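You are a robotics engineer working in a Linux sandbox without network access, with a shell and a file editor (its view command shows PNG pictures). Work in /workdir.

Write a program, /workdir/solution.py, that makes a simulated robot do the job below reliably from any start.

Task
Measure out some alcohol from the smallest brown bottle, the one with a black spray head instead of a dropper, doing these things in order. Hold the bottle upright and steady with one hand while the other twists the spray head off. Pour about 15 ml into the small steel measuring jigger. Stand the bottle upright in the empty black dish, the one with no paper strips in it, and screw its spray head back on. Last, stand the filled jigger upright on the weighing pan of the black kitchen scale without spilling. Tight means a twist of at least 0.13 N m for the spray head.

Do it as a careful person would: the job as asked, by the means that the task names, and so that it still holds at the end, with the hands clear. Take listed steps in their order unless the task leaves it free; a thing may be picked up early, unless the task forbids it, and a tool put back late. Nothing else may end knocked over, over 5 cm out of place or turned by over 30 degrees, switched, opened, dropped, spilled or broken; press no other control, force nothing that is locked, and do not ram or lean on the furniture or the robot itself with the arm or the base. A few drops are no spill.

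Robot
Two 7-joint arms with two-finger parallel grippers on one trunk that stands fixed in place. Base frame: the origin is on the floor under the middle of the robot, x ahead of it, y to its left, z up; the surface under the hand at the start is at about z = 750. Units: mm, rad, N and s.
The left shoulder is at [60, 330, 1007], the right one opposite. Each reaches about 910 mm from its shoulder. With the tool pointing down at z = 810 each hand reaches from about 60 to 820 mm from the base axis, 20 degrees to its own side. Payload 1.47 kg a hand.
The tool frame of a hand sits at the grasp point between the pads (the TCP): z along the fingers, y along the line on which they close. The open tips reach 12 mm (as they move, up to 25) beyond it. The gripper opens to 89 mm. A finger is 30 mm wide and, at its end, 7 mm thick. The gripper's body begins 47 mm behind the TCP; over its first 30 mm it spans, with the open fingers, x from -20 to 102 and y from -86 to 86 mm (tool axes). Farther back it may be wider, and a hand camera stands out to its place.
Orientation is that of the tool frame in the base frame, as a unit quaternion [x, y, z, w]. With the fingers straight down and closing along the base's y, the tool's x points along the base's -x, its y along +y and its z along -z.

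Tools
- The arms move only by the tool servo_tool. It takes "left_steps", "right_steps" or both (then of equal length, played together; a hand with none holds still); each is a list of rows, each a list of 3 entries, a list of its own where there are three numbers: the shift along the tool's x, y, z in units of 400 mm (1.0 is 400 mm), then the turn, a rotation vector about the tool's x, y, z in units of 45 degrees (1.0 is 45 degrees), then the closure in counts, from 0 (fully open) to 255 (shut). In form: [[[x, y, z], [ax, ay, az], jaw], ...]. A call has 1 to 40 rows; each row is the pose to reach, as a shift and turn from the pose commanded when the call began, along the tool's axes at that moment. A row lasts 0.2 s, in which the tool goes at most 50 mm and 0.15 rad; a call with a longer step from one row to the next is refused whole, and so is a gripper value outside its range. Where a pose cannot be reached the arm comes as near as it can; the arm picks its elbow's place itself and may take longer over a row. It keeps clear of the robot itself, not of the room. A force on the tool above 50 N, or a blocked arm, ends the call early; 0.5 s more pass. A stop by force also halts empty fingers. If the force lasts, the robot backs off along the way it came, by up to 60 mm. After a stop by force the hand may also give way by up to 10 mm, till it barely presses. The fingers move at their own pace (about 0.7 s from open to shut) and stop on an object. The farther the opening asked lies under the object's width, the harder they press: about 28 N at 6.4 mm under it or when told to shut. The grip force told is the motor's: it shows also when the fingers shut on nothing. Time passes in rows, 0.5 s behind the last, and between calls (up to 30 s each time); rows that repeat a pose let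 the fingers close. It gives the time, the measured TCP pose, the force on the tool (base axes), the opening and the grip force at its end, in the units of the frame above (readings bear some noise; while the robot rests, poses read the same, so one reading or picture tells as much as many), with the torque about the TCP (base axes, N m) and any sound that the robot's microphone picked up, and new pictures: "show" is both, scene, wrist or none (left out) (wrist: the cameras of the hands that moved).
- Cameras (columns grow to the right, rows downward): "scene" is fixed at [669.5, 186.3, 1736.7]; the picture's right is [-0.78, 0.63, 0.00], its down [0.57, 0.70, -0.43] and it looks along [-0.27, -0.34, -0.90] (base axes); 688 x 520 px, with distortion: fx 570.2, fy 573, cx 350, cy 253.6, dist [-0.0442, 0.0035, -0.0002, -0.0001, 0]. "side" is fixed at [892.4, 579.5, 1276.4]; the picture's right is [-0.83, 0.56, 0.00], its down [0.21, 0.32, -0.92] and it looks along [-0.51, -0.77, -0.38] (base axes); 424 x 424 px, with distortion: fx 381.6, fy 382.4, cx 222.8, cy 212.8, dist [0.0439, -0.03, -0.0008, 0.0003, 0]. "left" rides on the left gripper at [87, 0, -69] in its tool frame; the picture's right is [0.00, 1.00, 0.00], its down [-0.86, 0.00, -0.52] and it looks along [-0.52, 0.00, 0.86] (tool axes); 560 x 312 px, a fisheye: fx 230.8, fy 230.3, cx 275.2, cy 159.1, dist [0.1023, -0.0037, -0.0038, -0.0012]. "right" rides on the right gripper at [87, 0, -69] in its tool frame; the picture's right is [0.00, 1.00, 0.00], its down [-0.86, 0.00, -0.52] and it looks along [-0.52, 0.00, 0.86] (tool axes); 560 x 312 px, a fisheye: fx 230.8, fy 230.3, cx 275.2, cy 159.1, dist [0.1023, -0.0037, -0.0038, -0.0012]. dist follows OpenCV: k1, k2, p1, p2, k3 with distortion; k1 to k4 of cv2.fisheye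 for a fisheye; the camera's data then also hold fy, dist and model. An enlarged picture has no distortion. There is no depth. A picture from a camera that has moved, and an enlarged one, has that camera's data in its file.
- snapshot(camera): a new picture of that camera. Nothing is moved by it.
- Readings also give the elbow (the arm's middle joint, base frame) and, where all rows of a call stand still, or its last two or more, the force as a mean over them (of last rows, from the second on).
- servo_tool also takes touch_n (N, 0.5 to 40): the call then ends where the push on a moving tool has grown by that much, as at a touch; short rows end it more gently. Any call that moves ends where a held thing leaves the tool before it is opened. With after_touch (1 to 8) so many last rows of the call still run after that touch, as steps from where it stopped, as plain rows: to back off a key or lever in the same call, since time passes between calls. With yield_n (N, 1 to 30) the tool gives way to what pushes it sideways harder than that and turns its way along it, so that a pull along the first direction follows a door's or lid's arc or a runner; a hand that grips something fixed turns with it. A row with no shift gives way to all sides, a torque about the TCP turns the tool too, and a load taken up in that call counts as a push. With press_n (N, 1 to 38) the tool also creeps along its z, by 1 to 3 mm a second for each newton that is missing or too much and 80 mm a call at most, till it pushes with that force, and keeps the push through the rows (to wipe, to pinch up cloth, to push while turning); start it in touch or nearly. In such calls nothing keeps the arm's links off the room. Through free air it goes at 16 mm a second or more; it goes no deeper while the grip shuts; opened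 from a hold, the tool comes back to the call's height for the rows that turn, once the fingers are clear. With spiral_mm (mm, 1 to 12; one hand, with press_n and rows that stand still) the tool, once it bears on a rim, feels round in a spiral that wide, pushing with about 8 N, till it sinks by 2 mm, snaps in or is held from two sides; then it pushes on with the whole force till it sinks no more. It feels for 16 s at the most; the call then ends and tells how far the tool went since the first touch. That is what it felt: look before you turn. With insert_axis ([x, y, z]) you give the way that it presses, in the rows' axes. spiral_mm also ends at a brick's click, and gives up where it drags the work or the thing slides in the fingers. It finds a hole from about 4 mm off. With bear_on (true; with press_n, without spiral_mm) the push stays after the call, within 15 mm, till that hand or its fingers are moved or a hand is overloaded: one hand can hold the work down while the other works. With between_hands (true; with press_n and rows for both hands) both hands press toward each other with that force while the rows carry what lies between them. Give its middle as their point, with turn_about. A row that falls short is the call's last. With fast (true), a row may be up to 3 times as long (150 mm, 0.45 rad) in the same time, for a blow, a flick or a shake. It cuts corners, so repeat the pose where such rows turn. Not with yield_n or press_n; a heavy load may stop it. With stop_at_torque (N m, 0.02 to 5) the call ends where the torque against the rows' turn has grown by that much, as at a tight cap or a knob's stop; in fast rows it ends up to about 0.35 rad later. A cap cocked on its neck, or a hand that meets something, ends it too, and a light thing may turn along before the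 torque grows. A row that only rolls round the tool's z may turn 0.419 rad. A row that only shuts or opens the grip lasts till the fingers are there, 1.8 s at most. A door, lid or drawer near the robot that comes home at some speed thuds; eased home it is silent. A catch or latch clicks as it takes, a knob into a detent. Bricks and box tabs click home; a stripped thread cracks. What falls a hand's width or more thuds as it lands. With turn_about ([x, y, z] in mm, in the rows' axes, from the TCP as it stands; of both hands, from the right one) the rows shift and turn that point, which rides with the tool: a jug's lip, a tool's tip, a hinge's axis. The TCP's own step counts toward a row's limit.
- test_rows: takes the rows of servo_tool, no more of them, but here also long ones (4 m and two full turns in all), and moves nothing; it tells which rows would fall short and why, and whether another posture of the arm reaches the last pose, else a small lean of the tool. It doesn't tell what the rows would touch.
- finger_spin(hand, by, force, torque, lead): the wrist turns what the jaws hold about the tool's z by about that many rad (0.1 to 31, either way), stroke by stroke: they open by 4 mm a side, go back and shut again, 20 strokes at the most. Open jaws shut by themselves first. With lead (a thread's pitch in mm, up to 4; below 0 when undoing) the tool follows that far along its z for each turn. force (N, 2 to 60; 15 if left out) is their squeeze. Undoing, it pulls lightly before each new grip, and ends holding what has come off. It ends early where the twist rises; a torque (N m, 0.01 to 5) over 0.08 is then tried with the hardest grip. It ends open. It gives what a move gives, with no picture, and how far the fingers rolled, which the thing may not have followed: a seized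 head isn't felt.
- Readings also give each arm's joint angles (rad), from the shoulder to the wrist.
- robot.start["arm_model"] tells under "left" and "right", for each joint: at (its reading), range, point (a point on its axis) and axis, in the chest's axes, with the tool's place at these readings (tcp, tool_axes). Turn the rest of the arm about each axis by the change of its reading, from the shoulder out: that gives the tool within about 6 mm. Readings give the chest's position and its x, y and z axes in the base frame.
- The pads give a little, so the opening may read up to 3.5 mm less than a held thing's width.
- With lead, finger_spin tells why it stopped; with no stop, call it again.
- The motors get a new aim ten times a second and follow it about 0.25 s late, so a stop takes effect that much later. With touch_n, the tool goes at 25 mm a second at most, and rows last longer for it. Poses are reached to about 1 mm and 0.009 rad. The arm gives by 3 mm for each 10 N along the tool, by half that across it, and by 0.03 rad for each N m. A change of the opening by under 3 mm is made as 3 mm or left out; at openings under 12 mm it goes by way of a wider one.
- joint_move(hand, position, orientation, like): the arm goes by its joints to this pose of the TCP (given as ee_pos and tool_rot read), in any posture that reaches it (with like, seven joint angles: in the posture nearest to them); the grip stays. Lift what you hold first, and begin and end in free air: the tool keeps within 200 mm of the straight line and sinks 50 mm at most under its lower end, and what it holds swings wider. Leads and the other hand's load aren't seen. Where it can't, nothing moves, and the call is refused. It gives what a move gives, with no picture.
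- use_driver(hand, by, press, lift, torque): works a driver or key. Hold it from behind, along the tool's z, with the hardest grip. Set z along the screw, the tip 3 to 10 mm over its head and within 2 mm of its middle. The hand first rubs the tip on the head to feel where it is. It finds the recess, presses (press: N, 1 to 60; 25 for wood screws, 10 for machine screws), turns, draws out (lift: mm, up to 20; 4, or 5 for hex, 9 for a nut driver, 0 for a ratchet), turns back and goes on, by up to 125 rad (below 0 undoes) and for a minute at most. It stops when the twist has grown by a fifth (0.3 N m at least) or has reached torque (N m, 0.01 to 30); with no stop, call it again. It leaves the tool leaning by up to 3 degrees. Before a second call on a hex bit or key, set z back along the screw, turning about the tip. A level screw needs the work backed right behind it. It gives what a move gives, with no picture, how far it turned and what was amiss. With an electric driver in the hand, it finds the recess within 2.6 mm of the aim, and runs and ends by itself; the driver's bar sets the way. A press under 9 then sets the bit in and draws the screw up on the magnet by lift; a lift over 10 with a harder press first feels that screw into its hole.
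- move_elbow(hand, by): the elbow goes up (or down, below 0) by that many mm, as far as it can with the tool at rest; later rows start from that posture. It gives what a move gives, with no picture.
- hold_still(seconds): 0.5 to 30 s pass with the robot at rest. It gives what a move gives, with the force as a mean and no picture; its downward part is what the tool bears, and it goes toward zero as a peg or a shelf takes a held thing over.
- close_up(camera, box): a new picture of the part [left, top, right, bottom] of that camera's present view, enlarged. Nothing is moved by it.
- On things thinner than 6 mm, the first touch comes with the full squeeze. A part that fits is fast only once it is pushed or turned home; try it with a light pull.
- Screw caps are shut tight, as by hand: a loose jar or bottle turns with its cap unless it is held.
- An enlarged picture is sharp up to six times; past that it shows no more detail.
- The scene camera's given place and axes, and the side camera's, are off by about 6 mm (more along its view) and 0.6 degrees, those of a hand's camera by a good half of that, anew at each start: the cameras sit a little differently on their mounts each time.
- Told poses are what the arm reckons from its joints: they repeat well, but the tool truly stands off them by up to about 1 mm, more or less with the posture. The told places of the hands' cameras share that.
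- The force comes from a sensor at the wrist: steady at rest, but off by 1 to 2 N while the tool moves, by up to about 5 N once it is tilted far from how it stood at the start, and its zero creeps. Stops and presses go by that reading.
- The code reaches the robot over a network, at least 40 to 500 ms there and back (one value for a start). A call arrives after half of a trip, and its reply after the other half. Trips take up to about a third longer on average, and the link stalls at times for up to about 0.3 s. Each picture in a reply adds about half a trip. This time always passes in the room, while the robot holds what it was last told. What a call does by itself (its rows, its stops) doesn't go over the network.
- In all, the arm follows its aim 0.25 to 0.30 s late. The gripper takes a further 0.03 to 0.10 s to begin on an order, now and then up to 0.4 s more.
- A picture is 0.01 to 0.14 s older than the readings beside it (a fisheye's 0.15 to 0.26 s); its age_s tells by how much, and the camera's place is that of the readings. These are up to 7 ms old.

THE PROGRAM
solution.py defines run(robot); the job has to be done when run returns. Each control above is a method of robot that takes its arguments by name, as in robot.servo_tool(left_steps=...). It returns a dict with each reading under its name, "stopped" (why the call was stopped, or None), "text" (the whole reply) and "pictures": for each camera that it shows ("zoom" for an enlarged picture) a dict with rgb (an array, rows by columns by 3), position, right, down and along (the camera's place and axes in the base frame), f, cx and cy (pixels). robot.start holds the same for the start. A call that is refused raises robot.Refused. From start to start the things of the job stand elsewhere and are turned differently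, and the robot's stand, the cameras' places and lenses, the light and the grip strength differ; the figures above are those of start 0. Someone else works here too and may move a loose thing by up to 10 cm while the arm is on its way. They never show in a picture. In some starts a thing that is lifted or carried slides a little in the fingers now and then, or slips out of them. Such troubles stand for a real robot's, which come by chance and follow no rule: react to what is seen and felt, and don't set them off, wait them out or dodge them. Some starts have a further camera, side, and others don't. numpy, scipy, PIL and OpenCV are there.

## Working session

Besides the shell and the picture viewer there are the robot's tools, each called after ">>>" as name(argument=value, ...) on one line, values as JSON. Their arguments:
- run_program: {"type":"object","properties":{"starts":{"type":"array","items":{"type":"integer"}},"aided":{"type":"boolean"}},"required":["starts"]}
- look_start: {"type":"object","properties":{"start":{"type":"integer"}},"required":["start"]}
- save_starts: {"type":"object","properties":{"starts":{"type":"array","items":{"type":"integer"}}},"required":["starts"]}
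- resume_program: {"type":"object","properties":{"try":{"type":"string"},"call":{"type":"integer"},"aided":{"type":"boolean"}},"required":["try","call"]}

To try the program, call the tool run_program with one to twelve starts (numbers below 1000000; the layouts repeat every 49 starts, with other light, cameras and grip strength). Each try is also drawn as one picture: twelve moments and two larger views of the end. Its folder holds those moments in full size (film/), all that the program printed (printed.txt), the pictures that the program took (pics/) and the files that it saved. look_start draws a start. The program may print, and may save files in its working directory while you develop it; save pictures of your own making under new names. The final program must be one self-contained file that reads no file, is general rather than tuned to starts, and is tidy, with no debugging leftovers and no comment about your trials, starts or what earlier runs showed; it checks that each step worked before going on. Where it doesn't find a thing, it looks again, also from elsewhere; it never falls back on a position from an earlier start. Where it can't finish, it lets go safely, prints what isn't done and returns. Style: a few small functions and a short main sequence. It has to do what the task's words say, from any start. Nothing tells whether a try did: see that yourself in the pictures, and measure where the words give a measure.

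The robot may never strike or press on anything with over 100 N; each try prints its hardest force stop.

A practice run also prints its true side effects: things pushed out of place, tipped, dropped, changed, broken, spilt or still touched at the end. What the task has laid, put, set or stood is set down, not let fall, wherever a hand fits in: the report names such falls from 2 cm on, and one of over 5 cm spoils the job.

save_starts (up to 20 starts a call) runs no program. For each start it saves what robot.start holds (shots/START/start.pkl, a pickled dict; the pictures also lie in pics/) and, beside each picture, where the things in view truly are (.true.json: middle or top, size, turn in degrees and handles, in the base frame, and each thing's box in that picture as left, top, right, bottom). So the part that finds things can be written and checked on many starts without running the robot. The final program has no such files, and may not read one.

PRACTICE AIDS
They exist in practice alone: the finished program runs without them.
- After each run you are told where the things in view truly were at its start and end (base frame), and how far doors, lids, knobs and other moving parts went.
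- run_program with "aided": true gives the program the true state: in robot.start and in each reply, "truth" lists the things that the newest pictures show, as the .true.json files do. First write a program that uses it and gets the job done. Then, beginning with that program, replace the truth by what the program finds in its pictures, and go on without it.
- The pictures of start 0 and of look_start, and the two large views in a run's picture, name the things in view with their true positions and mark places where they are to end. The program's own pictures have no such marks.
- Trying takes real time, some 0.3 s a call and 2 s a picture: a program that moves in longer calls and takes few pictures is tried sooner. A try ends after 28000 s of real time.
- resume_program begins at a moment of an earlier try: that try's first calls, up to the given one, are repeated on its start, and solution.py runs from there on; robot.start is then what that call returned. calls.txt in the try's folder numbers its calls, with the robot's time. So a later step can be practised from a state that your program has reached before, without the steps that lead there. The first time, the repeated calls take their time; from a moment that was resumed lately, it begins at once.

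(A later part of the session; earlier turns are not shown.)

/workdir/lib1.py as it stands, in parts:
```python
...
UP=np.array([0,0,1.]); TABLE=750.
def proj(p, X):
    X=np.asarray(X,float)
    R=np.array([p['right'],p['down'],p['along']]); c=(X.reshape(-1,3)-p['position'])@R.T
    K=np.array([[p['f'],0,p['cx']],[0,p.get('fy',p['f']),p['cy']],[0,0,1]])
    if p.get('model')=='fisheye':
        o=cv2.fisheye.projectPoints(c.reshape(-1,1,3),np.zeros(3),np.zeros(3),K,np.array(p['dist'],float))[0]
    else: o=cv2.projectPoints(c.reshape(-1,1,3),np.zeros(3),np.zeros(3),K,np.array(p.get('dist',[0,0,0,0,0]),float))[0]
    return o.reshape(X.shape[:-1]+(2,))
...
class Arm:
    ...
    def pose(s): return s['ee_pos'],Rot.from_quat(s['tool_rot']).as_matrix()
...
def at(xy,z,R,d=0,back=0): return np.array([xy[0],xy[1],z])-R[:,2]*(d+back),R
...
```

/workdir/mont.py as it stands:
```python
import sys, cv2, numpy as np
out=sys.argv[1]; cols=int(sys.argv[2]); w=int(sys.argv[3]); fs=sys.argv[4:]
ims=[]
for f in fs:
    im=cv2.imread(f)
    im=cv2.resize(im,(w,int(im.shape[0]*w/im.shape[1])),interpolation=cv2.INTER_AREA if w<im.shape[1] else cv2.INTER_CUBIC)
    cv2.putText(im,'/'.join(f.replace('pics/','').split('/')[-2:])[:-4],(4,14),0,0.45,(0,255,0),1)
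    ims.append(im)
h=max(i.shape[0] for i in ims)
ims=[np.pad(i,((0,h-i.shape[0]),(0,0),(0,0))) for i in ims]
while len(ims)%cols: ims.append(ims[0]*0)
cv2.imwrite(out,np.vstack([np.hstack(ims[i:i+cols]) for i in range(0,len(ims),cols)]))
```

View /workdir/v/a.png

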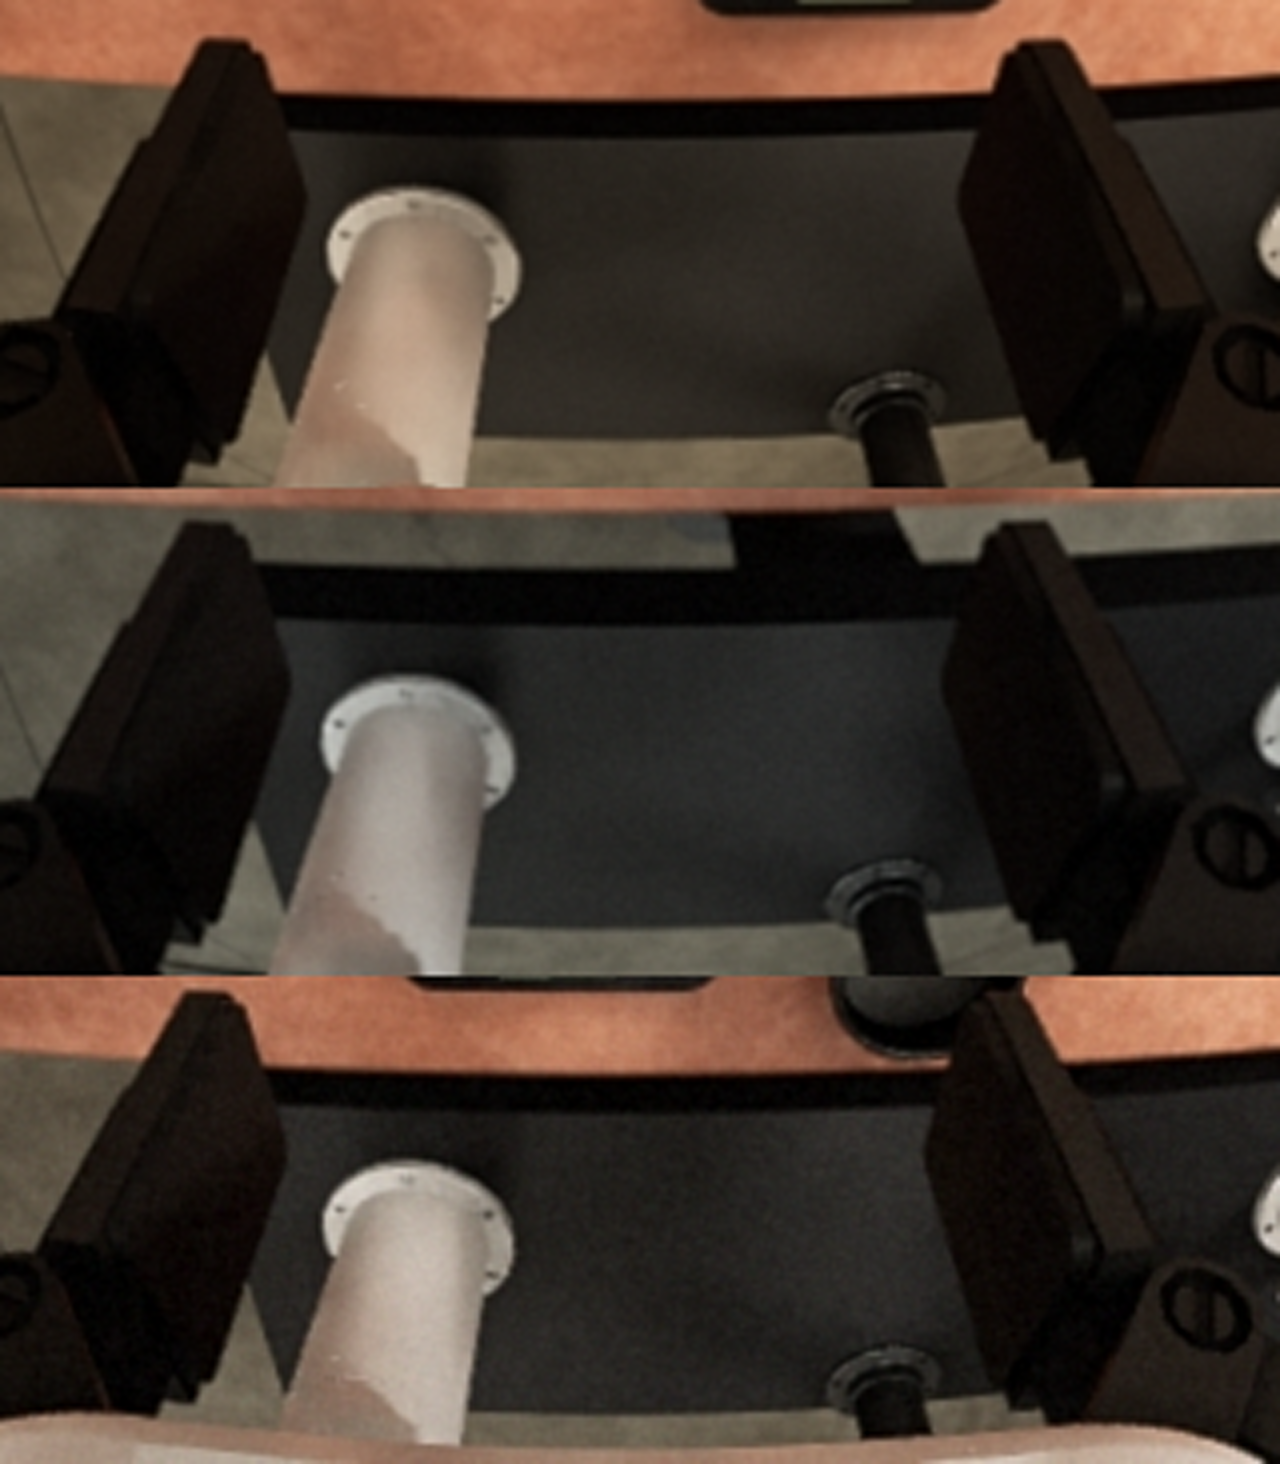

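```bash
cd /workdir && cat > vis.py <<'EOF'
import numpy as np, cv2, json, glob, time, sys
from scipy.ndimage import map_coordinates, maximum_filter
np.set_printoptions(precision=2,suppress=True,linewidth=170)
TABLE=750.; UP=np.array([0,0,1.])
def load(f):
    p={k:(np.array(v) if isinstance(v,list) else v) for k,v in json.load(open(f[:-4]+'.json')).items()}
    p['rgb']=cv2.imread(f)[:,:,::-1].copy(); return p
def project(view, points):
    axes=np.array([view['right'],view['down'],view['along']])
    x,y,z=np.moveaxis((points-view['position'])@axes.T,-1,0)
    r=np.hypot(x,y)+1e-9; a=np.minimum(np.arctan2(r,z),1.5)
    k=(a*np.polyval([*view['dist'][::-1],1],a*a) if view.get('model')=='fisheye' else np.tan(a))/r
    return view['cx']+view['f']*k*x, view['cy']+view.get('fy',view['f'])*k*y
def sample(view,image,points):
    u,v=project(view,points)
    return map_coordinates(image,[v,u],order=1,cval=np.nan)
def lathe(profile,rims):
    """profile: (z,r) rows; rims: (z,r,from,to) arcs, degrees from the side facing the camera"""
    rows=[(z0+(z1-z0)*t,r0+(r1-r0)*t,(r1-r0)/(z1-z0)) for z0,r0,z1,r1,n in profile for t in (np.arange(n)+.5)/n]
    z,r,slope=np.array(rows).T
    rz,rr,ra=np.array([(z,r,np.radians(a)) for z,r,a0,a1,n in rims for a in np.linspace(a0,a1,n)]).T
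    def outline(at,eye):
        d=eye-at[:,None,:3]; az=np.arctan2(d[...,1],d[...,0])
        side=np.arccos(np.clip((r+slope*(d[...,2]-z))/np.hypot(d[...,0],d[...,1]),-1,1))
        a=np.hstack([az+side,az-side,az+ra])
        out=np.stack([np.cos(a),np.sin(a),0*a],-1)
        pts=at[:,None,:3]+out*np.r_[r,r,rr][:,None]+UP*np.r_[z,z,rz][:,None]
        return pts,out-UP*np.r_[slope,slope,0*rz][:,None]
    return outline
def slab(at,eye):
    t=np.linspace(-.8,.8,5); o=np.ones(5)
    p=np.r_[110*(o+0j)+85j*t,-110*o+85j*t,110*t+85j*o,110*t-85j*o]; n=np.repeat([1,-1,1j,-1j],5)
    w=np.exp(1j*np.radians(at[:,3:4])); p,n=p*w,n*w
    pts=at[:,None,:3]+np.stack([p.real,p.imag,0*p.real],-1); n=np.stack([n.real,n.imag,0*n.real],-1)
    pts[...,2]+=np.where(((eye-pts)*n).sum(-1)>0,4,18)
    return pts,n
SHAPES=dict(
 bottle=lathe([(2,18.5,56,18.5,5),(68,11,82,11,2),(94,6.7,110,6.7,2)],[(1,18,-50,50,3),(110,6.7,150,210,2)]),
 jigger=lathe([(0,19.7,32,12.5,3),(32,12.5,85,19.7,5)],[(0,19.7,-50,50,3),(85,19.7,110,250,5)]),
 dish=lathe([(5,49,30,51.5,1)],[(30,51.5,90,270,9),(2,48,-50,50,5)]),
 scale=slab)
def tone(view,blur):
    g=view['rgb'].astype(np.float32).mean(2)
    return np.log(cv2.GaussianBlur(g,(0,0),max(blur,0.5))+20)
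def match(shape,views,at,gap):
    total=count=0
    for v in views:
        pts,n=shape(at,v['position'])
        ray=pts-v['position']; dist=np.linalg.norm(ray,axis=-1,keepdims=True); ray/=dist
        n=n/np.linalg.norm(n,axis=-1,keepdims=True)
        n=n*gap/np.sqrt(np.maximum(1-(n*ray).sum(-1,keepdims=True)**2,0.1))
        im=tone(v,0.4*gap*v['f']/np.median(dist))
        c=np.tanh((sample(v,im,pts+n)-sample(v,im,pts-n))/0.6)
        total=total+np.nansum(c,1); count=count+np.isfinite(c).sum(1)
    return total/np.maximum(count,1.0*c.shape[1])
def grid(centre,reach,step):
    return centre+np.stack(np.meshgrid(*[np.arange(-(r//step),r//step+1)*step for r in reach],indexing='ij'),-1)
def truth(s,name):
    import pickle
    for f in glob.glob(f'/workdir/shots/{s%49}/pics/*.true.json'):
        j=json.load(open(f)); j=j if isinstance(j,list) else j['things']
        for t in j:
            if t['name']==name: return np.array(t['centre'])
NAMES=dict(bottle='spray bottle',jigger='jigger',dish='empty dish',scale='kitchen scale')
if __name__=='__main__':
  for d in sys.argv[1:]:
    s=int(d.split('start')[1]); views=[load(f) for f in sorted(glob.glob(d+'/pics/*t.png')) if '/000' not in f][:4]
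    for k,step in (('bottle',4),('jigger',4),('dish',6),('scale',15)):
        t=time.time()
        G=grid([600,0,TABLE,0],[400,550,0,90*(k=='scale')],step)
        S=match(SHAPES[k],views,G.reshape(-1,4),step*.8).reshape(G.shape[:-1])
        pk=(S==maximum_filter(S,int(60/step)+3)); o=np.argsort(-S[pk])[:4]
        print(s,k,truth(s,NAMES[k])[:2],*[(G[pk][i][:2].astype(int).tolist(),round(S[pk][i],2).item()) for i in o],round(time.time()-t,1))
EOF
python vis.py runs/015_start*
```

```text
0 bottle [ 725. -194.] ([724, -188], 0.75) ([976, -460], 0.42) ([460, -140], 0.38) ([752, -108], 0.38) 2.5
0 jigger [ 768. -117.] ([768, -112], 0.67) ([724, -188], 0.55) ([760, -244], 0.41) ([832, 204], 0.4) 2.4
0 dish [ 425. -166.] ([426, -162], 0.9) ([870, -6], 0.8) ([768, -306], 0.66) ([840, 234], 0.47) 0.7
0 scale [370.  80.] ([375, 75], 0.74) ([390, 60], 0.44) ([405, 60], 0.43) ([855, -75], 0.42) 1.9
1 bottle [ 775. -144.] ([784, -144], 0.67) ([996, -456], 0.35) ([876, 252], 0.33) ([972, -336], 0.33) 2.5
1 jigger [773.  98.] ([784, -144], 0.49) ([884, 256], 0.43) ([776, 100], 0.42) ([768, -400], 0.33) 2.4
1 dish [ 465. -346.] ([468, -336], 0.68) ([816, -258], 0.63) ([912, 24], 0.51) ([750, -408], 0.42) 0.7
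1 scale [420. 130.] ([420, 135], 0.65) ([450, 105], 0.49) ([450, 105], 0.49) ([405, -390], 0.36) 1.9
21 bottle [725. -44.] ([732, -40], 0.77) ([928, -232], 0.38) ([980, -308], 0.38) ([812, 380], 0.37) 2.4
21 jigger [929. 229.] ([728, -40], 0.54) ([932, 232], 0.49) ([1000, -320], 0.46) ([856, 368], 0.42) 2.2
21 dish [275.  37.] ([876, 138], 0.83) ([282, 42], 0.77) ([768, -156], 0.76) ([702, -306], 0.47) 0.6
21 scale [370. 230.] ([375, 240], 0.83) ([390, 255], 0.51) ([405, 210], 0.46) ([405, 270], 0.44) 1.7
```

```bash
cd /workdir && cat > t1.py <<'EOF'
from vis import *
def toolview(v):
    w=dict(v); w.update(position=np.array([87,0,-69.]),right=np.array([0,1,0.]),down=np.array([-.856,0,-.517]),along=np.array([-.517,0,.856])); return w
out=[]
for f in ['runs/015_start0/pics/009_right.png','runs/015_start21/pics/009_left.png','runs/015_start1/pics/009_right.png']:
    fs=glob.glob(f[:-len(f.split('/')[-1])]+'*_'+f.split('_')[-1]); v=toolview(load(sorted(fs)[-1]))
    im=cv2.resize(v['rgb'][180:312,110:450,::-1],None,fx=4,fy=4,interpolation=cv2.INTER_CUBIC); im=(255*(im/255.)**0.6).astype(np.uint8)
    for s in (1,-1):
        P=np.array([[-15,44.4,-30],[-15,44.4,12],[15,44.4,12],[15,51.4,12],[15,51.4,-30]])*[1,s,1]
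        u,w=project(v,P); cv2.polylines(im,[np.int32(np.c_[(u-110+.5)*4,(w-180+.5)*4])],False,(0,255,0),1)
    out.append(im)
cv2.imwrite('v/a.png',np.vstack(out))
import pickle
for s in range(0,40,5):
    st=pickle.load(open(f'shots/{s}/start.pkl','rb')); print(st['chest position'],st['left_opening'],truth(s,'spray bottle'))
p=st['pictures']['left']
from scipy.spatial.transform import Rotation as Rot
R=Rot.from_quat(st['left_tool_rot']).as_matrix(); print(R.T@(np.array(p['position'])-st['left_ee_pos']),(R.T@p['down']).round(4).tolist(),(R.T@p['along']).round(4).tolist())
print(st['arm_model']['left'])
EOF
python t1.py
```

```text
[-0.0, 0.1, 1007.1] 88.8 [ 725. -194.  790.]
[0.1, 0.2, 1006.9] 88.7 [ 725. -194.  790.]
[-0.1, -0.0, 1007.0] 88.8 [ 725. -144.  790.]
[0.2, -0.1, 1007.1] 88.8 [ 725. -144.  790.]
[0.2, 0.2, 1006.9] 88.8 [ 725. -194.  790.]
[-0.1, 0.0, 1006.9] 88.9 [ 725. -194.  790.]
[-0.0, 0.1, 1006.8] 88.7 [ 775. -144.  790.]
[-0.1, 0.1, 1007.0] 88.8 [ 725. -194.  790.]
[ 86.7   0.  -69.3] [-0.8556, 0.0013, -0.5177] [-0.5177, 0.0, 0.8556]
{'at': [0.86603, -0.25918, -0.20089, 1.75266, -0.05149, 1.64358, -2.47348], 'range': [[-3.05433, 3.05433], [-2.02458, 2.05949], [-3.05433, 3.05433], [-0.05236, 3.15905], [-3.05433, 3.05433], [-1.65806, 3.10669], [-3.05433, 3.05433]], 'point': [[60.0, 330.0, 0.0], [60.0, 330.0, 0.0], [11.4, 387.2, 283.2], [51.6, 356.1, 296.4], [317.8, 151.1, 398.3], [317.8, 151.1, 398.3], [377.5, 104.1, 301.3]], 'axis': [[0.0, 0.0, -1.0], [0.7617, 0.6479, 0.0], [0.166, -0.1952, -0.9666], [0.6214, 0.7818, -0.0511], [-0.7831, 0.6177, -0.0722], [0.6193, 0.7851, 0.0002], [0.0003, -0.0005, 1.0]], 'slides': [False, False, False, False, False, False, False], 'tcp': [377.4, 104.2, 151.5], 'tool_axes': [[-1.0, -0.0001, 0.0003], [-0.0001, 1.0, 0.0005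], [-0.0003, 0.0005, -1.0]]}
```

View /workdir/v/a.png

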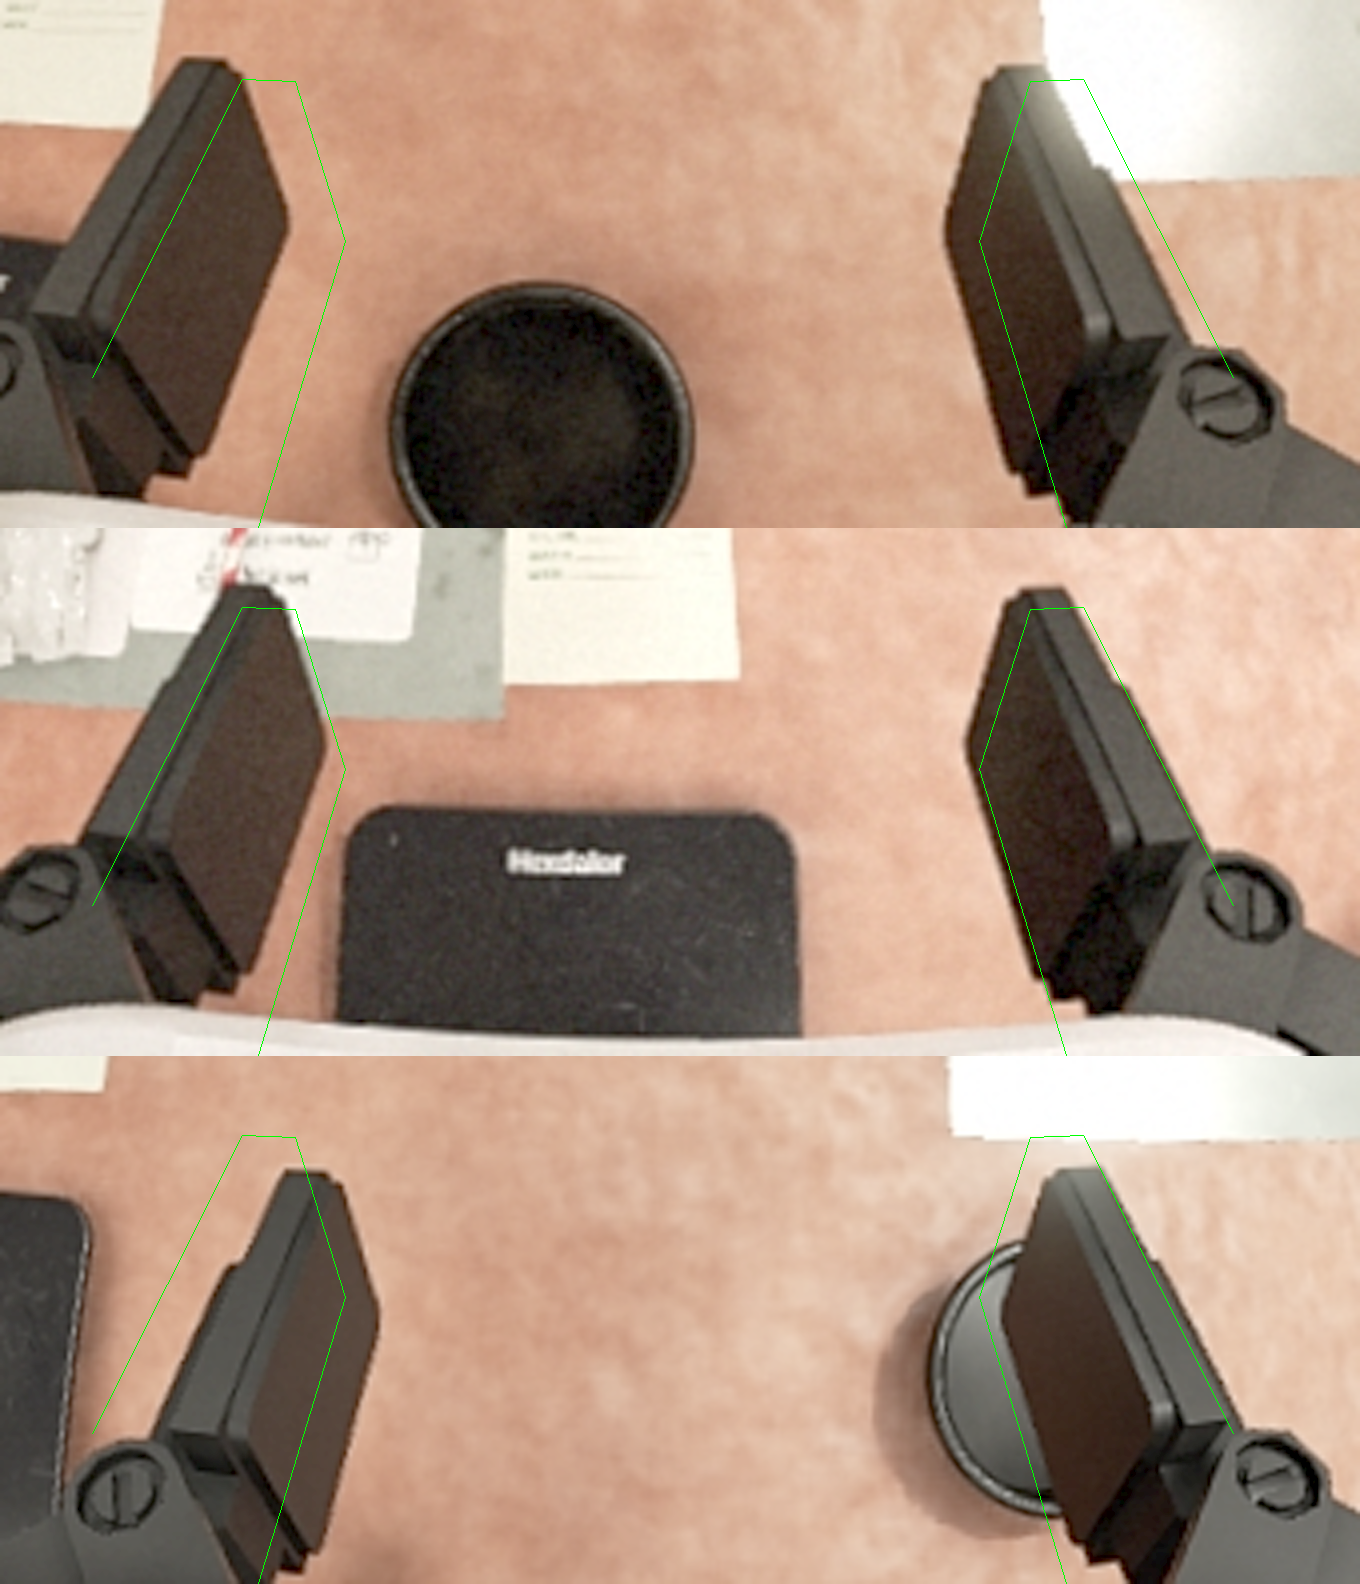

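```bash
cd /workdir && cat > t2.py <<'EOF'
from vis import *
def toolview(v):
    w=dict(v); w.update(position=np.array([86.7,0,-69.3]),right=np.array([0,1,0.]),down=np.array([-.8556,0,-.5177]),along=np.array([-.5177,0,.8556])); return w
EDGES=[((-15,44.4,-22),(-15,44.4,8),(0,-1,0),6),((-11,44.4,12),(11,44.4,12),(0,-1,0),6),((15,47,12),(15,50.5,12),(0,0,1),4),((15,51.4,-4),(15,51.4,10),(0,1,0),5)]
def model(E):
    P=np.vstack([np.linspace(a,b,n) for a,b,_,n in E]); N=np.vstack([[nn]*n for _,_,nn,n in E])
    return np.r_[P,P*[1,-1,1]],np.r_[N,N*[1,-1,1]].astype(float)
def fit(shape,views,guess,reach,steps):
    reach=np.array(reach,float)
    for step in steps:
        G=grid(guess,reach,step).reshape(-1,len(guess)); S=match(shape,views,G,max(step*.8,.5))
        guess=G[S.argmax()]; reach=np.where(reach>0,2*step,0)
    return guess,S.max()
if __name__=='__main__':
  for it in range(2):
    P,N=model(EDGES); res=[];offs=[]
    for s in range(40):
        for h in ('left','right'):
            v=toolview(load(f'shots/{s}/pics/000_{h}.png'))
            g,sc=fit(lambda at,eye:(at[:,None]+P,N+0*at[:,None]),[v],np.zeros(3),[12]*3,[1.5,.6,.2])
            offs.append([*g,sc])
            im=tone(v,.5); ds=np.arange(-2,2.01,.1)
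            c=np.array([sample(v,im,g+P+N*(d+.4))-sample(v,im,g+P+N*(d-.4)) for d in ds])
            res.append(np.where(c.max(0)>.4,ds[np.argmax(c,0)],np.nan))
    offs=np.array(offs); print(np.sort(offs[:,3])); ok=offs[:,3]>.45; print(ok.sum(),offs[ok].mean(0),offs[ok].std(0)); r=np.nanmedian(np.array(res)[ok],0); print(r[:21],r[21:])
    break
EOF
python t2.py
```

```text
[0.76 0.77 0.78 0.78 0.79 0.79 0.79 0.8  0.8  0.81 0.81 0.81 0.81 0.82 0.82 0.82 0.83 0.83 0.83 0.83 0.83 0.84 0.84 0.84 0.84 0.84 0.84 0.85 0.85 0.85 0.85 0.85 0.86
 0.86 0.86 0.86 0.86 0.86 0.86 0.86 0.86 0.86 0.86 0.87 0.87 0.87 0.87 0.88 0.88 0.88 0.88 0.88 0.88 0.89 0.89 0.89 0.89 0.9  0.9  0.9  0.9  0.9  0.9  0.9  0.91 0.91
 0.91 0.91 0.92 0.92 0.92 0.92 0.92 0.93 0.93 0.93 0.93 0.95 0.95 0.96]
80 [ 0.7  -0.36 -2.17  0.86] [2.74 2.3  3.48 0.05]
[-0.3  -0.3  -0.3  -0.3  -0.2  -0.2   0.2   0.2   0.1   0.1   0.1   0.1  -0.4  -0.5  -0.55 -0.5   0.   -0.1  -0.2  -0.2  -0.3 ] [-0.4  -0.3  -0.35 -0.4  -0.5  -0.5   0.    0.1   0.1   0.1   0.15  0.1  -0.4  -0.4  -0.5  -0.4  -0.1  -0.2  -0.2  -0.2  -0.3 ]
```

```bash
mkdir -p /workdir/src && cd /workdir && cat > src/a_base.py <<'EOF'
"""Measure 15 ml out of the spray bottle into the jigger, close the bottle in the empty dish, weigh the jigger.

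Lengths are in mm and angles in degrees. A pose is (x, y, z, heading, pitch): the fingers point along the
heading, so many degrees below level, and close along a level line. A place is (x, y, z, yaw) of a thing's foot.
"""
import cv2
import numpy as np
from scipy import ndimage
from scipy.spatial.transform import Rotation

TABLE = 750.0
UP = np.array([0.0, 0.0, 1.0])
SIZE = {'bottle': (19, 110), 'jigger': (20, 85), 'dish': (52, 30), 'scale': (140, 18)}  # radius, height
# pitch, height of the grasp, how far the thing's axis lies beyond the TCP, opening to come in with, width held
GRIP = {'bottle': (15, 40, 8, 62, 37.2), 'jigger': (30, 36, 5, 60, 30.4), 'head': (90, 93, 0, 36, 22.0)}
CARRY = 125     # lift that clears the other things
STROKE = 35     # the twisting hand turns this far either way before it would meet the holding hand's camera


class Failed(Exception):
    """A step did not work out."""


# ---------------------------------------------------------------- poses and paths

def pointing(heading, pitch):
    heading, pitch = np.broadcast_arrays(np.radians(heading), np.radians(pitch))
    return np.stack([np.cos(heading) * np.cos(pitch), np.sin(heading) * np.cos(pitch), -np.sin(pitch)], -1)


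def frame(pose):
    heading, pitch = pose[..., 3], pose[..., 4]
    return np.stack([pointing(heading, pitch - 90), pointing(heading - 90, 0), pointing(heading, pitch)], -1)


def grasp(kind, foot, heading, up=0, back=0, tilt=0):
    """Pose of a hand that holds a thing whose foot is there, or that waits so far above and behind it."""
    pitch, height, depth = GRIP[kind][:3]
    tcp = (np.asarray(foot)[..., :3] + UP * up + height * pointing(heading, tilt - 90)
           - (depth + back) * pointing(heading, pitch + tilt))
    return np.stack(np.broadcast_arrays(*np.moveaxis(tcp, -1, 0), heading, pitch + tilt), -1)


def approach(kind, foot, heading):
    """Key poses on the way to a thing: high up, where the camera sees all of it, and at it."""
    return [grasp(kind, foot, heading, 190, 60), grasp(kind, foot, heading, 30, 90), grasp(kind, foot, heading)]


def pouring(jigger, heading, tilt):
    """Pose that keeps the tilted bottle's lip over the jigger's middle and its body clear of the rim."""
    height = np.interp(tilt, [0, 45, 65, 75, 90, 110], [115, 62, 30, 21, 15, 10])
    lip = jigger[:3] + UP * (SIZE['jigger'][1] + height) + 2 * pointing(heading, 0)
    return grasp('bottle', lip - 80 * pointing(heading, tilt - 90) - 7 * pointing(heading, tilt), heading, tilt=tilt)


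def trace(keys, step, turn):
    """Poses along straight legs between key poses, at most `step` and `turn` apart."""
    way = []
    for start, end in zip(keys, keys[1:]):
        leg = np.asarray(end) - start
        count = max(np.linalg.norm(leg[..., :3], axis=-1).max() / step,
                    np.linalg.norm(leg[..., 3:], axis=-1).max() / turn)
        way += [start + leg * part for part in np.linspace(0, 1, int(count) + 2)[1:]]
    return way


EOF
cat > src/b_chain.py <<'EOF'
class Chain:
    """An arm's kinematics, to foresee whether the servo gets along a path."""

    # balls (x, y, z, radius) that stand for the hand, in the tool frame
    HAND = np.array([[0, 36, 10, 8], [0, -36, 10, 8], [0, 38, -15, 9], [0, -38, -15, 9], [0, 48, -45, 18],
                     [0, -48, -45, 18], [0, 0, -85, 42], [-36, 0, -90, 22], [0, 0, -150, 42]])

    def __init__(self, start, side):
        model, chest = start['arm_model'][side], np.array(start['chest position'])
        self.zero, (self.low, self.high) = np.array(model['at']), np.array(model['range']).T
        self.points, self.axes = model['point'] + chest, np.array(model['axis'])
        self.tcp, self.tool = model['tcp'] + chest, np.array(model['tool_axes']).T
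        self.cross = np.cross(np.eye(3), self.axes[:, None])
        self.columns = [(*(arm['point'][0] + chest)[:2], 80, 1080) for arm in start['arm_model'].values()]

    def forward(self, angles):
        """TCP, tool axes, joint places and joint axes for each row of joint angles."""
        turn = (angles - self.zero)[..., None, None]
        turns = np.eye(3) + np.sin(turn) * self.cross + (1 - np.cos(turn)) * (self.cross @ self.cross)
        rotation, shift, points, axes = np.tile(np.eye(3), (len(angles), 1, 1)), 0, [], []
        for joint in range(7):
            points.append(rotation @ self.points[joint] + shift)
            axes.append(rotation @ self.axes[joint])
            rotation = rotation @ turns[:, joint]
            shift = points[-1] - rotation @ self.points[joint]
        return rotation @ self.tcp + shift, rotation @ self.tool, np.stack(points, 1), np.stack(axes, 1)

    def solve(self, poses, angles, rounds):
        """Least-motion steps of the joints toward the poses."""
        for _ in range(rounds):
            tcp, tool, points, axes = self.forward(angles)
            error = np.hstack([(poses[:, :3] - tcp) / 300, np.cross(tool, frame(poses), axis=1).sum(2) / 2])
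            effect = np.concatenate([np.cross(axes, tcp[:, None] - points) / 300, axes], 2)
            normal = effect.transpose(0, 2, 1) @ effect + 1e-3 * np.eye(6)
            step = (effect @ np.linalg.solve(normal, error[..., None]))[..., 0]
            step /= np.maximum(1, np.abs(step).max(1, keepdims=True) / 0.4)
            angles = np.clip(angles + step, self.low, self.high)
        return angles

    def margins(self, poses, angles, obstacles):
        """Reserves (1 or more is ample, below 0 fails) in reach, joint range, height and clearance."""
        tcp, tool, points, _ = self.forward(angles)
        miss = np.linalg.norm(tcp - poses[:, :3], axis=1) + 100 * np.abs(tool - frame(poses)).max((1, 2))
        balls = np.hstack([tcp[:, None] + self.HAND[:, :3] @ tool.transpose(0, 2, 1), points[:, 5:6]])
        x, y, radius, top = np.array([*obstacles, *self.columns]).T[..., None, None]
        gaps = np.maximum(np.hypot(balls[..., 0] - x, balls[..., 1] - y) - radius, balls[..., 2] - top)
        gaps = gaps.min(0) - [*self.HAND[:, 3], 60]
        return np.stack([2 - miss / 2, np.minimum(angles - self.low, self.high - angles).min(1) / 0.4 - 0.1,
                         (2.8 - angles[:, 3]) / 0.3, (points[:, 5, 2] - TABLE - 65) / 60,
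                         (points[:, 3, 2] - TABLE - 130) / 80, gaps[:, :4].min(1) / 15, gaps[:, 4:].min(1) / 30], 1)

    def cost(self, keys, angles, obstacles):
        """How tight each path is for an arm that sets out in those postures; infinite where it fails."""
        alive, worst = np.arange(len(angles)), np.ones((len(angles), 7))
        for poses in [keys[0], *trace(keys, 50, 10)]:
            before, angles = angles, self.solve(poses[alive], angles, 2)
            worst[alive] = np.minimum(worst[alive], self.margins(poses[alive], angles, obstacles))
            good = (worst[alive].min(1) > 0) & (np.abs(angles - before).max(1) < 0.5)
            alive, angles = alive[good], angles[good]
            if not len(alive):
                break
        cost = np.full(len(worst), np.inf)
        cost[alive] = ((1 - worst[alive]) ** 2).sum(1)
        return cost

    def postures(self, poses):
        """One posture, found from a random guess, for each pose."""
        return self.solve(poses, 0.8 * np.random.default_rng(0).uniform(self.low, self.high, (len(poses), 7)), 25)


EOF
cat > t3.py <<'EOF'
exec(open('src/a_base.py').read()+open('src/b_chain.py').read())
import pickle,time,sys
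from vis import truth,NAMES
np.set_printoptions(precision=2,suppress=True,linewidth=170)
def obs(T,skip):
    o=[]
    for k,p in T.items():
        if k in skip: continue
        if k=='scale': o+=[(p[0]+a,p[1]+b,48,768) for a in(-72,0,72) for b in(-47,47)]
        else: o.append((p[0],p[1],SIZE[k][0],p[2]+SIZE[k][1]))
    return o
rng=np.random.default_rng(1)
def best(ch,keys,o):
    keys=np.array(keys); q=ch.postures(keys[0]); c=ch.cost(keys,q,o); i=c.argmin(); return c[i],i,q[i],(c<c[i]+.3).sum()
def bearing(side,p): return np.degrees(np.arctan2(p[1]-330*side,p[0]-60))
def carry(ch,side,k,a,b,o,N=1000):
    h0=bearing(side,a)+rng.uniform(-40,40,N); h1=bearing(side,b)+rng.uniform(-75,75,N)
    c,i,q,n=best(ch,approach(k,a,h0)+[grasp(k,a,h0,CARRY),grasp(k,b,h1,CARRY)]+approach(k,b,h1)[::-1],o)
    return f'{c:.2f}({h0[i]:.0f},{h1[i]:.0f})n{n}'
for s in map(int,sys.argv[1:]):
    st=pickle.load(open(f'shots/{s}/start.pkl','rb')); C={1:Chain(st,'left'),-1:Chain(st,'right')}
    T={}
    for k in NAMES:
        p=truth(s,NAMES[k]); T[k]=None if p is None else np.array([p[0],p[1],750.,0])
    if any(v is None for v in T.values()): print(s,'missing'); continue
    t=time.time(); b=T['bottle']; D=T['dish']+[0,0,5,0]
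    J=np.array([b[0]-150,b[1]+110,750,0]); B=np.array([b[0]-170,b[1]-40,750,0])
    print(s,*[(k,T[k][:2].astype(int).tolist()) for k in T])
    print('   jig',*[carry(C[h],h,'jigger',T['jigger'],J,obs(T,['jigger'])) for h in C],end='')
    T['jigger']=J
    print('  bot',*[carry(C[h],h,'bottle',b,B,obs(T,['bottle'])) for h in C],end='')
    T['bottle']=B
    for h in C:
        N=1500; a1=bearing(h,B)+rng.uniform(-75,75,N); a3=bearing(h,D)+rng.uniform(-100,100,N); a2=a1
        keys=approach('bottle',B,a1)+[grasp('bottle',B,a1,CARRY)]+[pouring(J,a2,t) for t in (0,45,75,105,75,45,0)]+[grasp('bottle',D,a3,CARRY)]+approach('bottle',D,a3)[::-1]
        c,i,q,n=best(C[h],keys,obs(T,['bottle','dish','jigger'])); tw=[]
        for P,a in((B,a1[i]),(D,a3[i])):
            a=np.full(100,a); tw.append(best(C[-h],[grasp('head',P,a,130),grasp('head',P,a+35),grasp('head',P,a-35),grasp('head',P,a,130)],[])[0])
        print(f'  hold{h} {c:.2f}({a1[i]:.0f},{a3[i]:.0f})n{n} tw',np.array(tw),end='')
    T['bottle']=D; S=T['scale']+[15,0,18,0]
    print('  fin',*[carry(C[h],h,'jigger',J,S,obs(T,['jigger'])) for h in C],round(time.time()-t))
EOF
python t3.py 0 1 2 3 21
```

```text
0 ('bottle', [725, -194]) ('jigger', [768, -117]) ('dish', [425, -166]) ('scale', [370, 80])
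   jig 0.00(-50,-75)n42 0.35(-20,56)n10  bot 0.61(0,15)n1 0.01(49,78)n8  hold1 0.00(-106,-134)n11 tw [0. 0.]  hold-1 0.00(80,115)n8 tw [ inf 0.61]  fin 0.07(-67,-113)n20 0.03(-12,-21)n3 2
1 ('bottle', [775, -144]) ('jigger', [773, 98]) ('dish', [465, -346]) ('scale', [420, 130])
   jig 0.00(7,10)n115 0.00(44,45)n111  bot 0.00(6,-0)n4 0.06(46,81)n4  hold1 0.00(-103,-112)n4 tw [0. 0.]  hold-1 0.00(-51,-99)n13 tw [inf inf]  fin 0.00(3,44)n17 0.00(29,-7)n146 2
2 ('bottle', [725, -144]) ('jigger', [723, 97]) ('dish', [260, -138]) ('scale', [370, 130])
   jig 0.00(-1,-103)n141 0.00(42,-2)n110  bot 0.44(-3,-15)n3 0.01(53,88)n9  hold1 0.00(-118,-142)n20 tw [0.   0.02]  hold-1 0.07(-44,-42)n5 tw [inf  0.]  fin 0.06(3,38)n8 0.00(-3,20)n66 3
3 ('bottle', [775, -94]) ('jigger', [851, -11]) ('dish', [390, -209]) ('scale', [420, 180])
   jig 0.00(-34,-1)n55 0.28(-13,-12)n17  bot 0.15(4,-11)n4 0.00(55,58)n18  hold1 0.00(-86,-90)n27 tw [0. 0.]  hold-1 0.00(-53,-69)n2 tw [inf  0.]  fin 0.07(4,44)n20 0.00(52,122)n103 3
21 ('bottle', [725, -44]) ('jigger', [929, 229]) ('dish', [275, 37]) ('scale', [370, 230])
   jig 0.00(-30,-97)n34 inf(45,-26)n0  bot 0.00(7,28)n6 0.00(59,96)n10  hold1 0.01(31,42)n5 tw [0. 0.]  hold-1 0.00(-33,-17)n10 tw [0. 0.]  fin 0.24(-64,-78)n3 0.00(12,6)n80 3
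```

```bash
cd /workdir && ls runs/012_start18/pics/*zoom.png | tr '\n' ' '; python mont.py v/a.png 4 400 $(ls runs/012_start18/pics/*zoom.png | awk 'NR%2==0' | head -12)
```

```text
runs/012_start18/pics/102_zoom.png runs/012_start18/pics/111_zoom.png runs/012_start18/pics/112_zoom.png runs/012_start18/pics/114_zoom.png runs/012_start18/pics/115_zoom.png runs/012_start18/pics/117_zoom.png runs/012_start18/pics/118_zoom.png runs/012_start18/pics/120_zoom.png runs/012_start18/pics/121_zoom.png runs/012_start18/pics/124_zoom.png runs/012_start18/pics/125_zoom.png runs/012_start18/pics/127_zoom.png runs/012_start18/pics/128_zoom.png runs/012_start18/pics/130_zoom.png runs/012_start18/pics/131_zoom.png runs/012_start18/pics/133_zoom.png runs/012_start18/pics/134_zoom.png runs/012_start18/pics/136_zoom.png runs/012_start18/pics/137_zoom.png runs/012_start18/pics/140_zoom.png runs/012_start18/pics/141_zoom.png runs/012_start18/pics/143_zoom.png runs/012_start18/pics/144_zoom.png runs/012_start18/pics/146_zoom.png runs/012_start18/pics/153_zoom.png runs/012_start18/pics/154_zoom.png 
```

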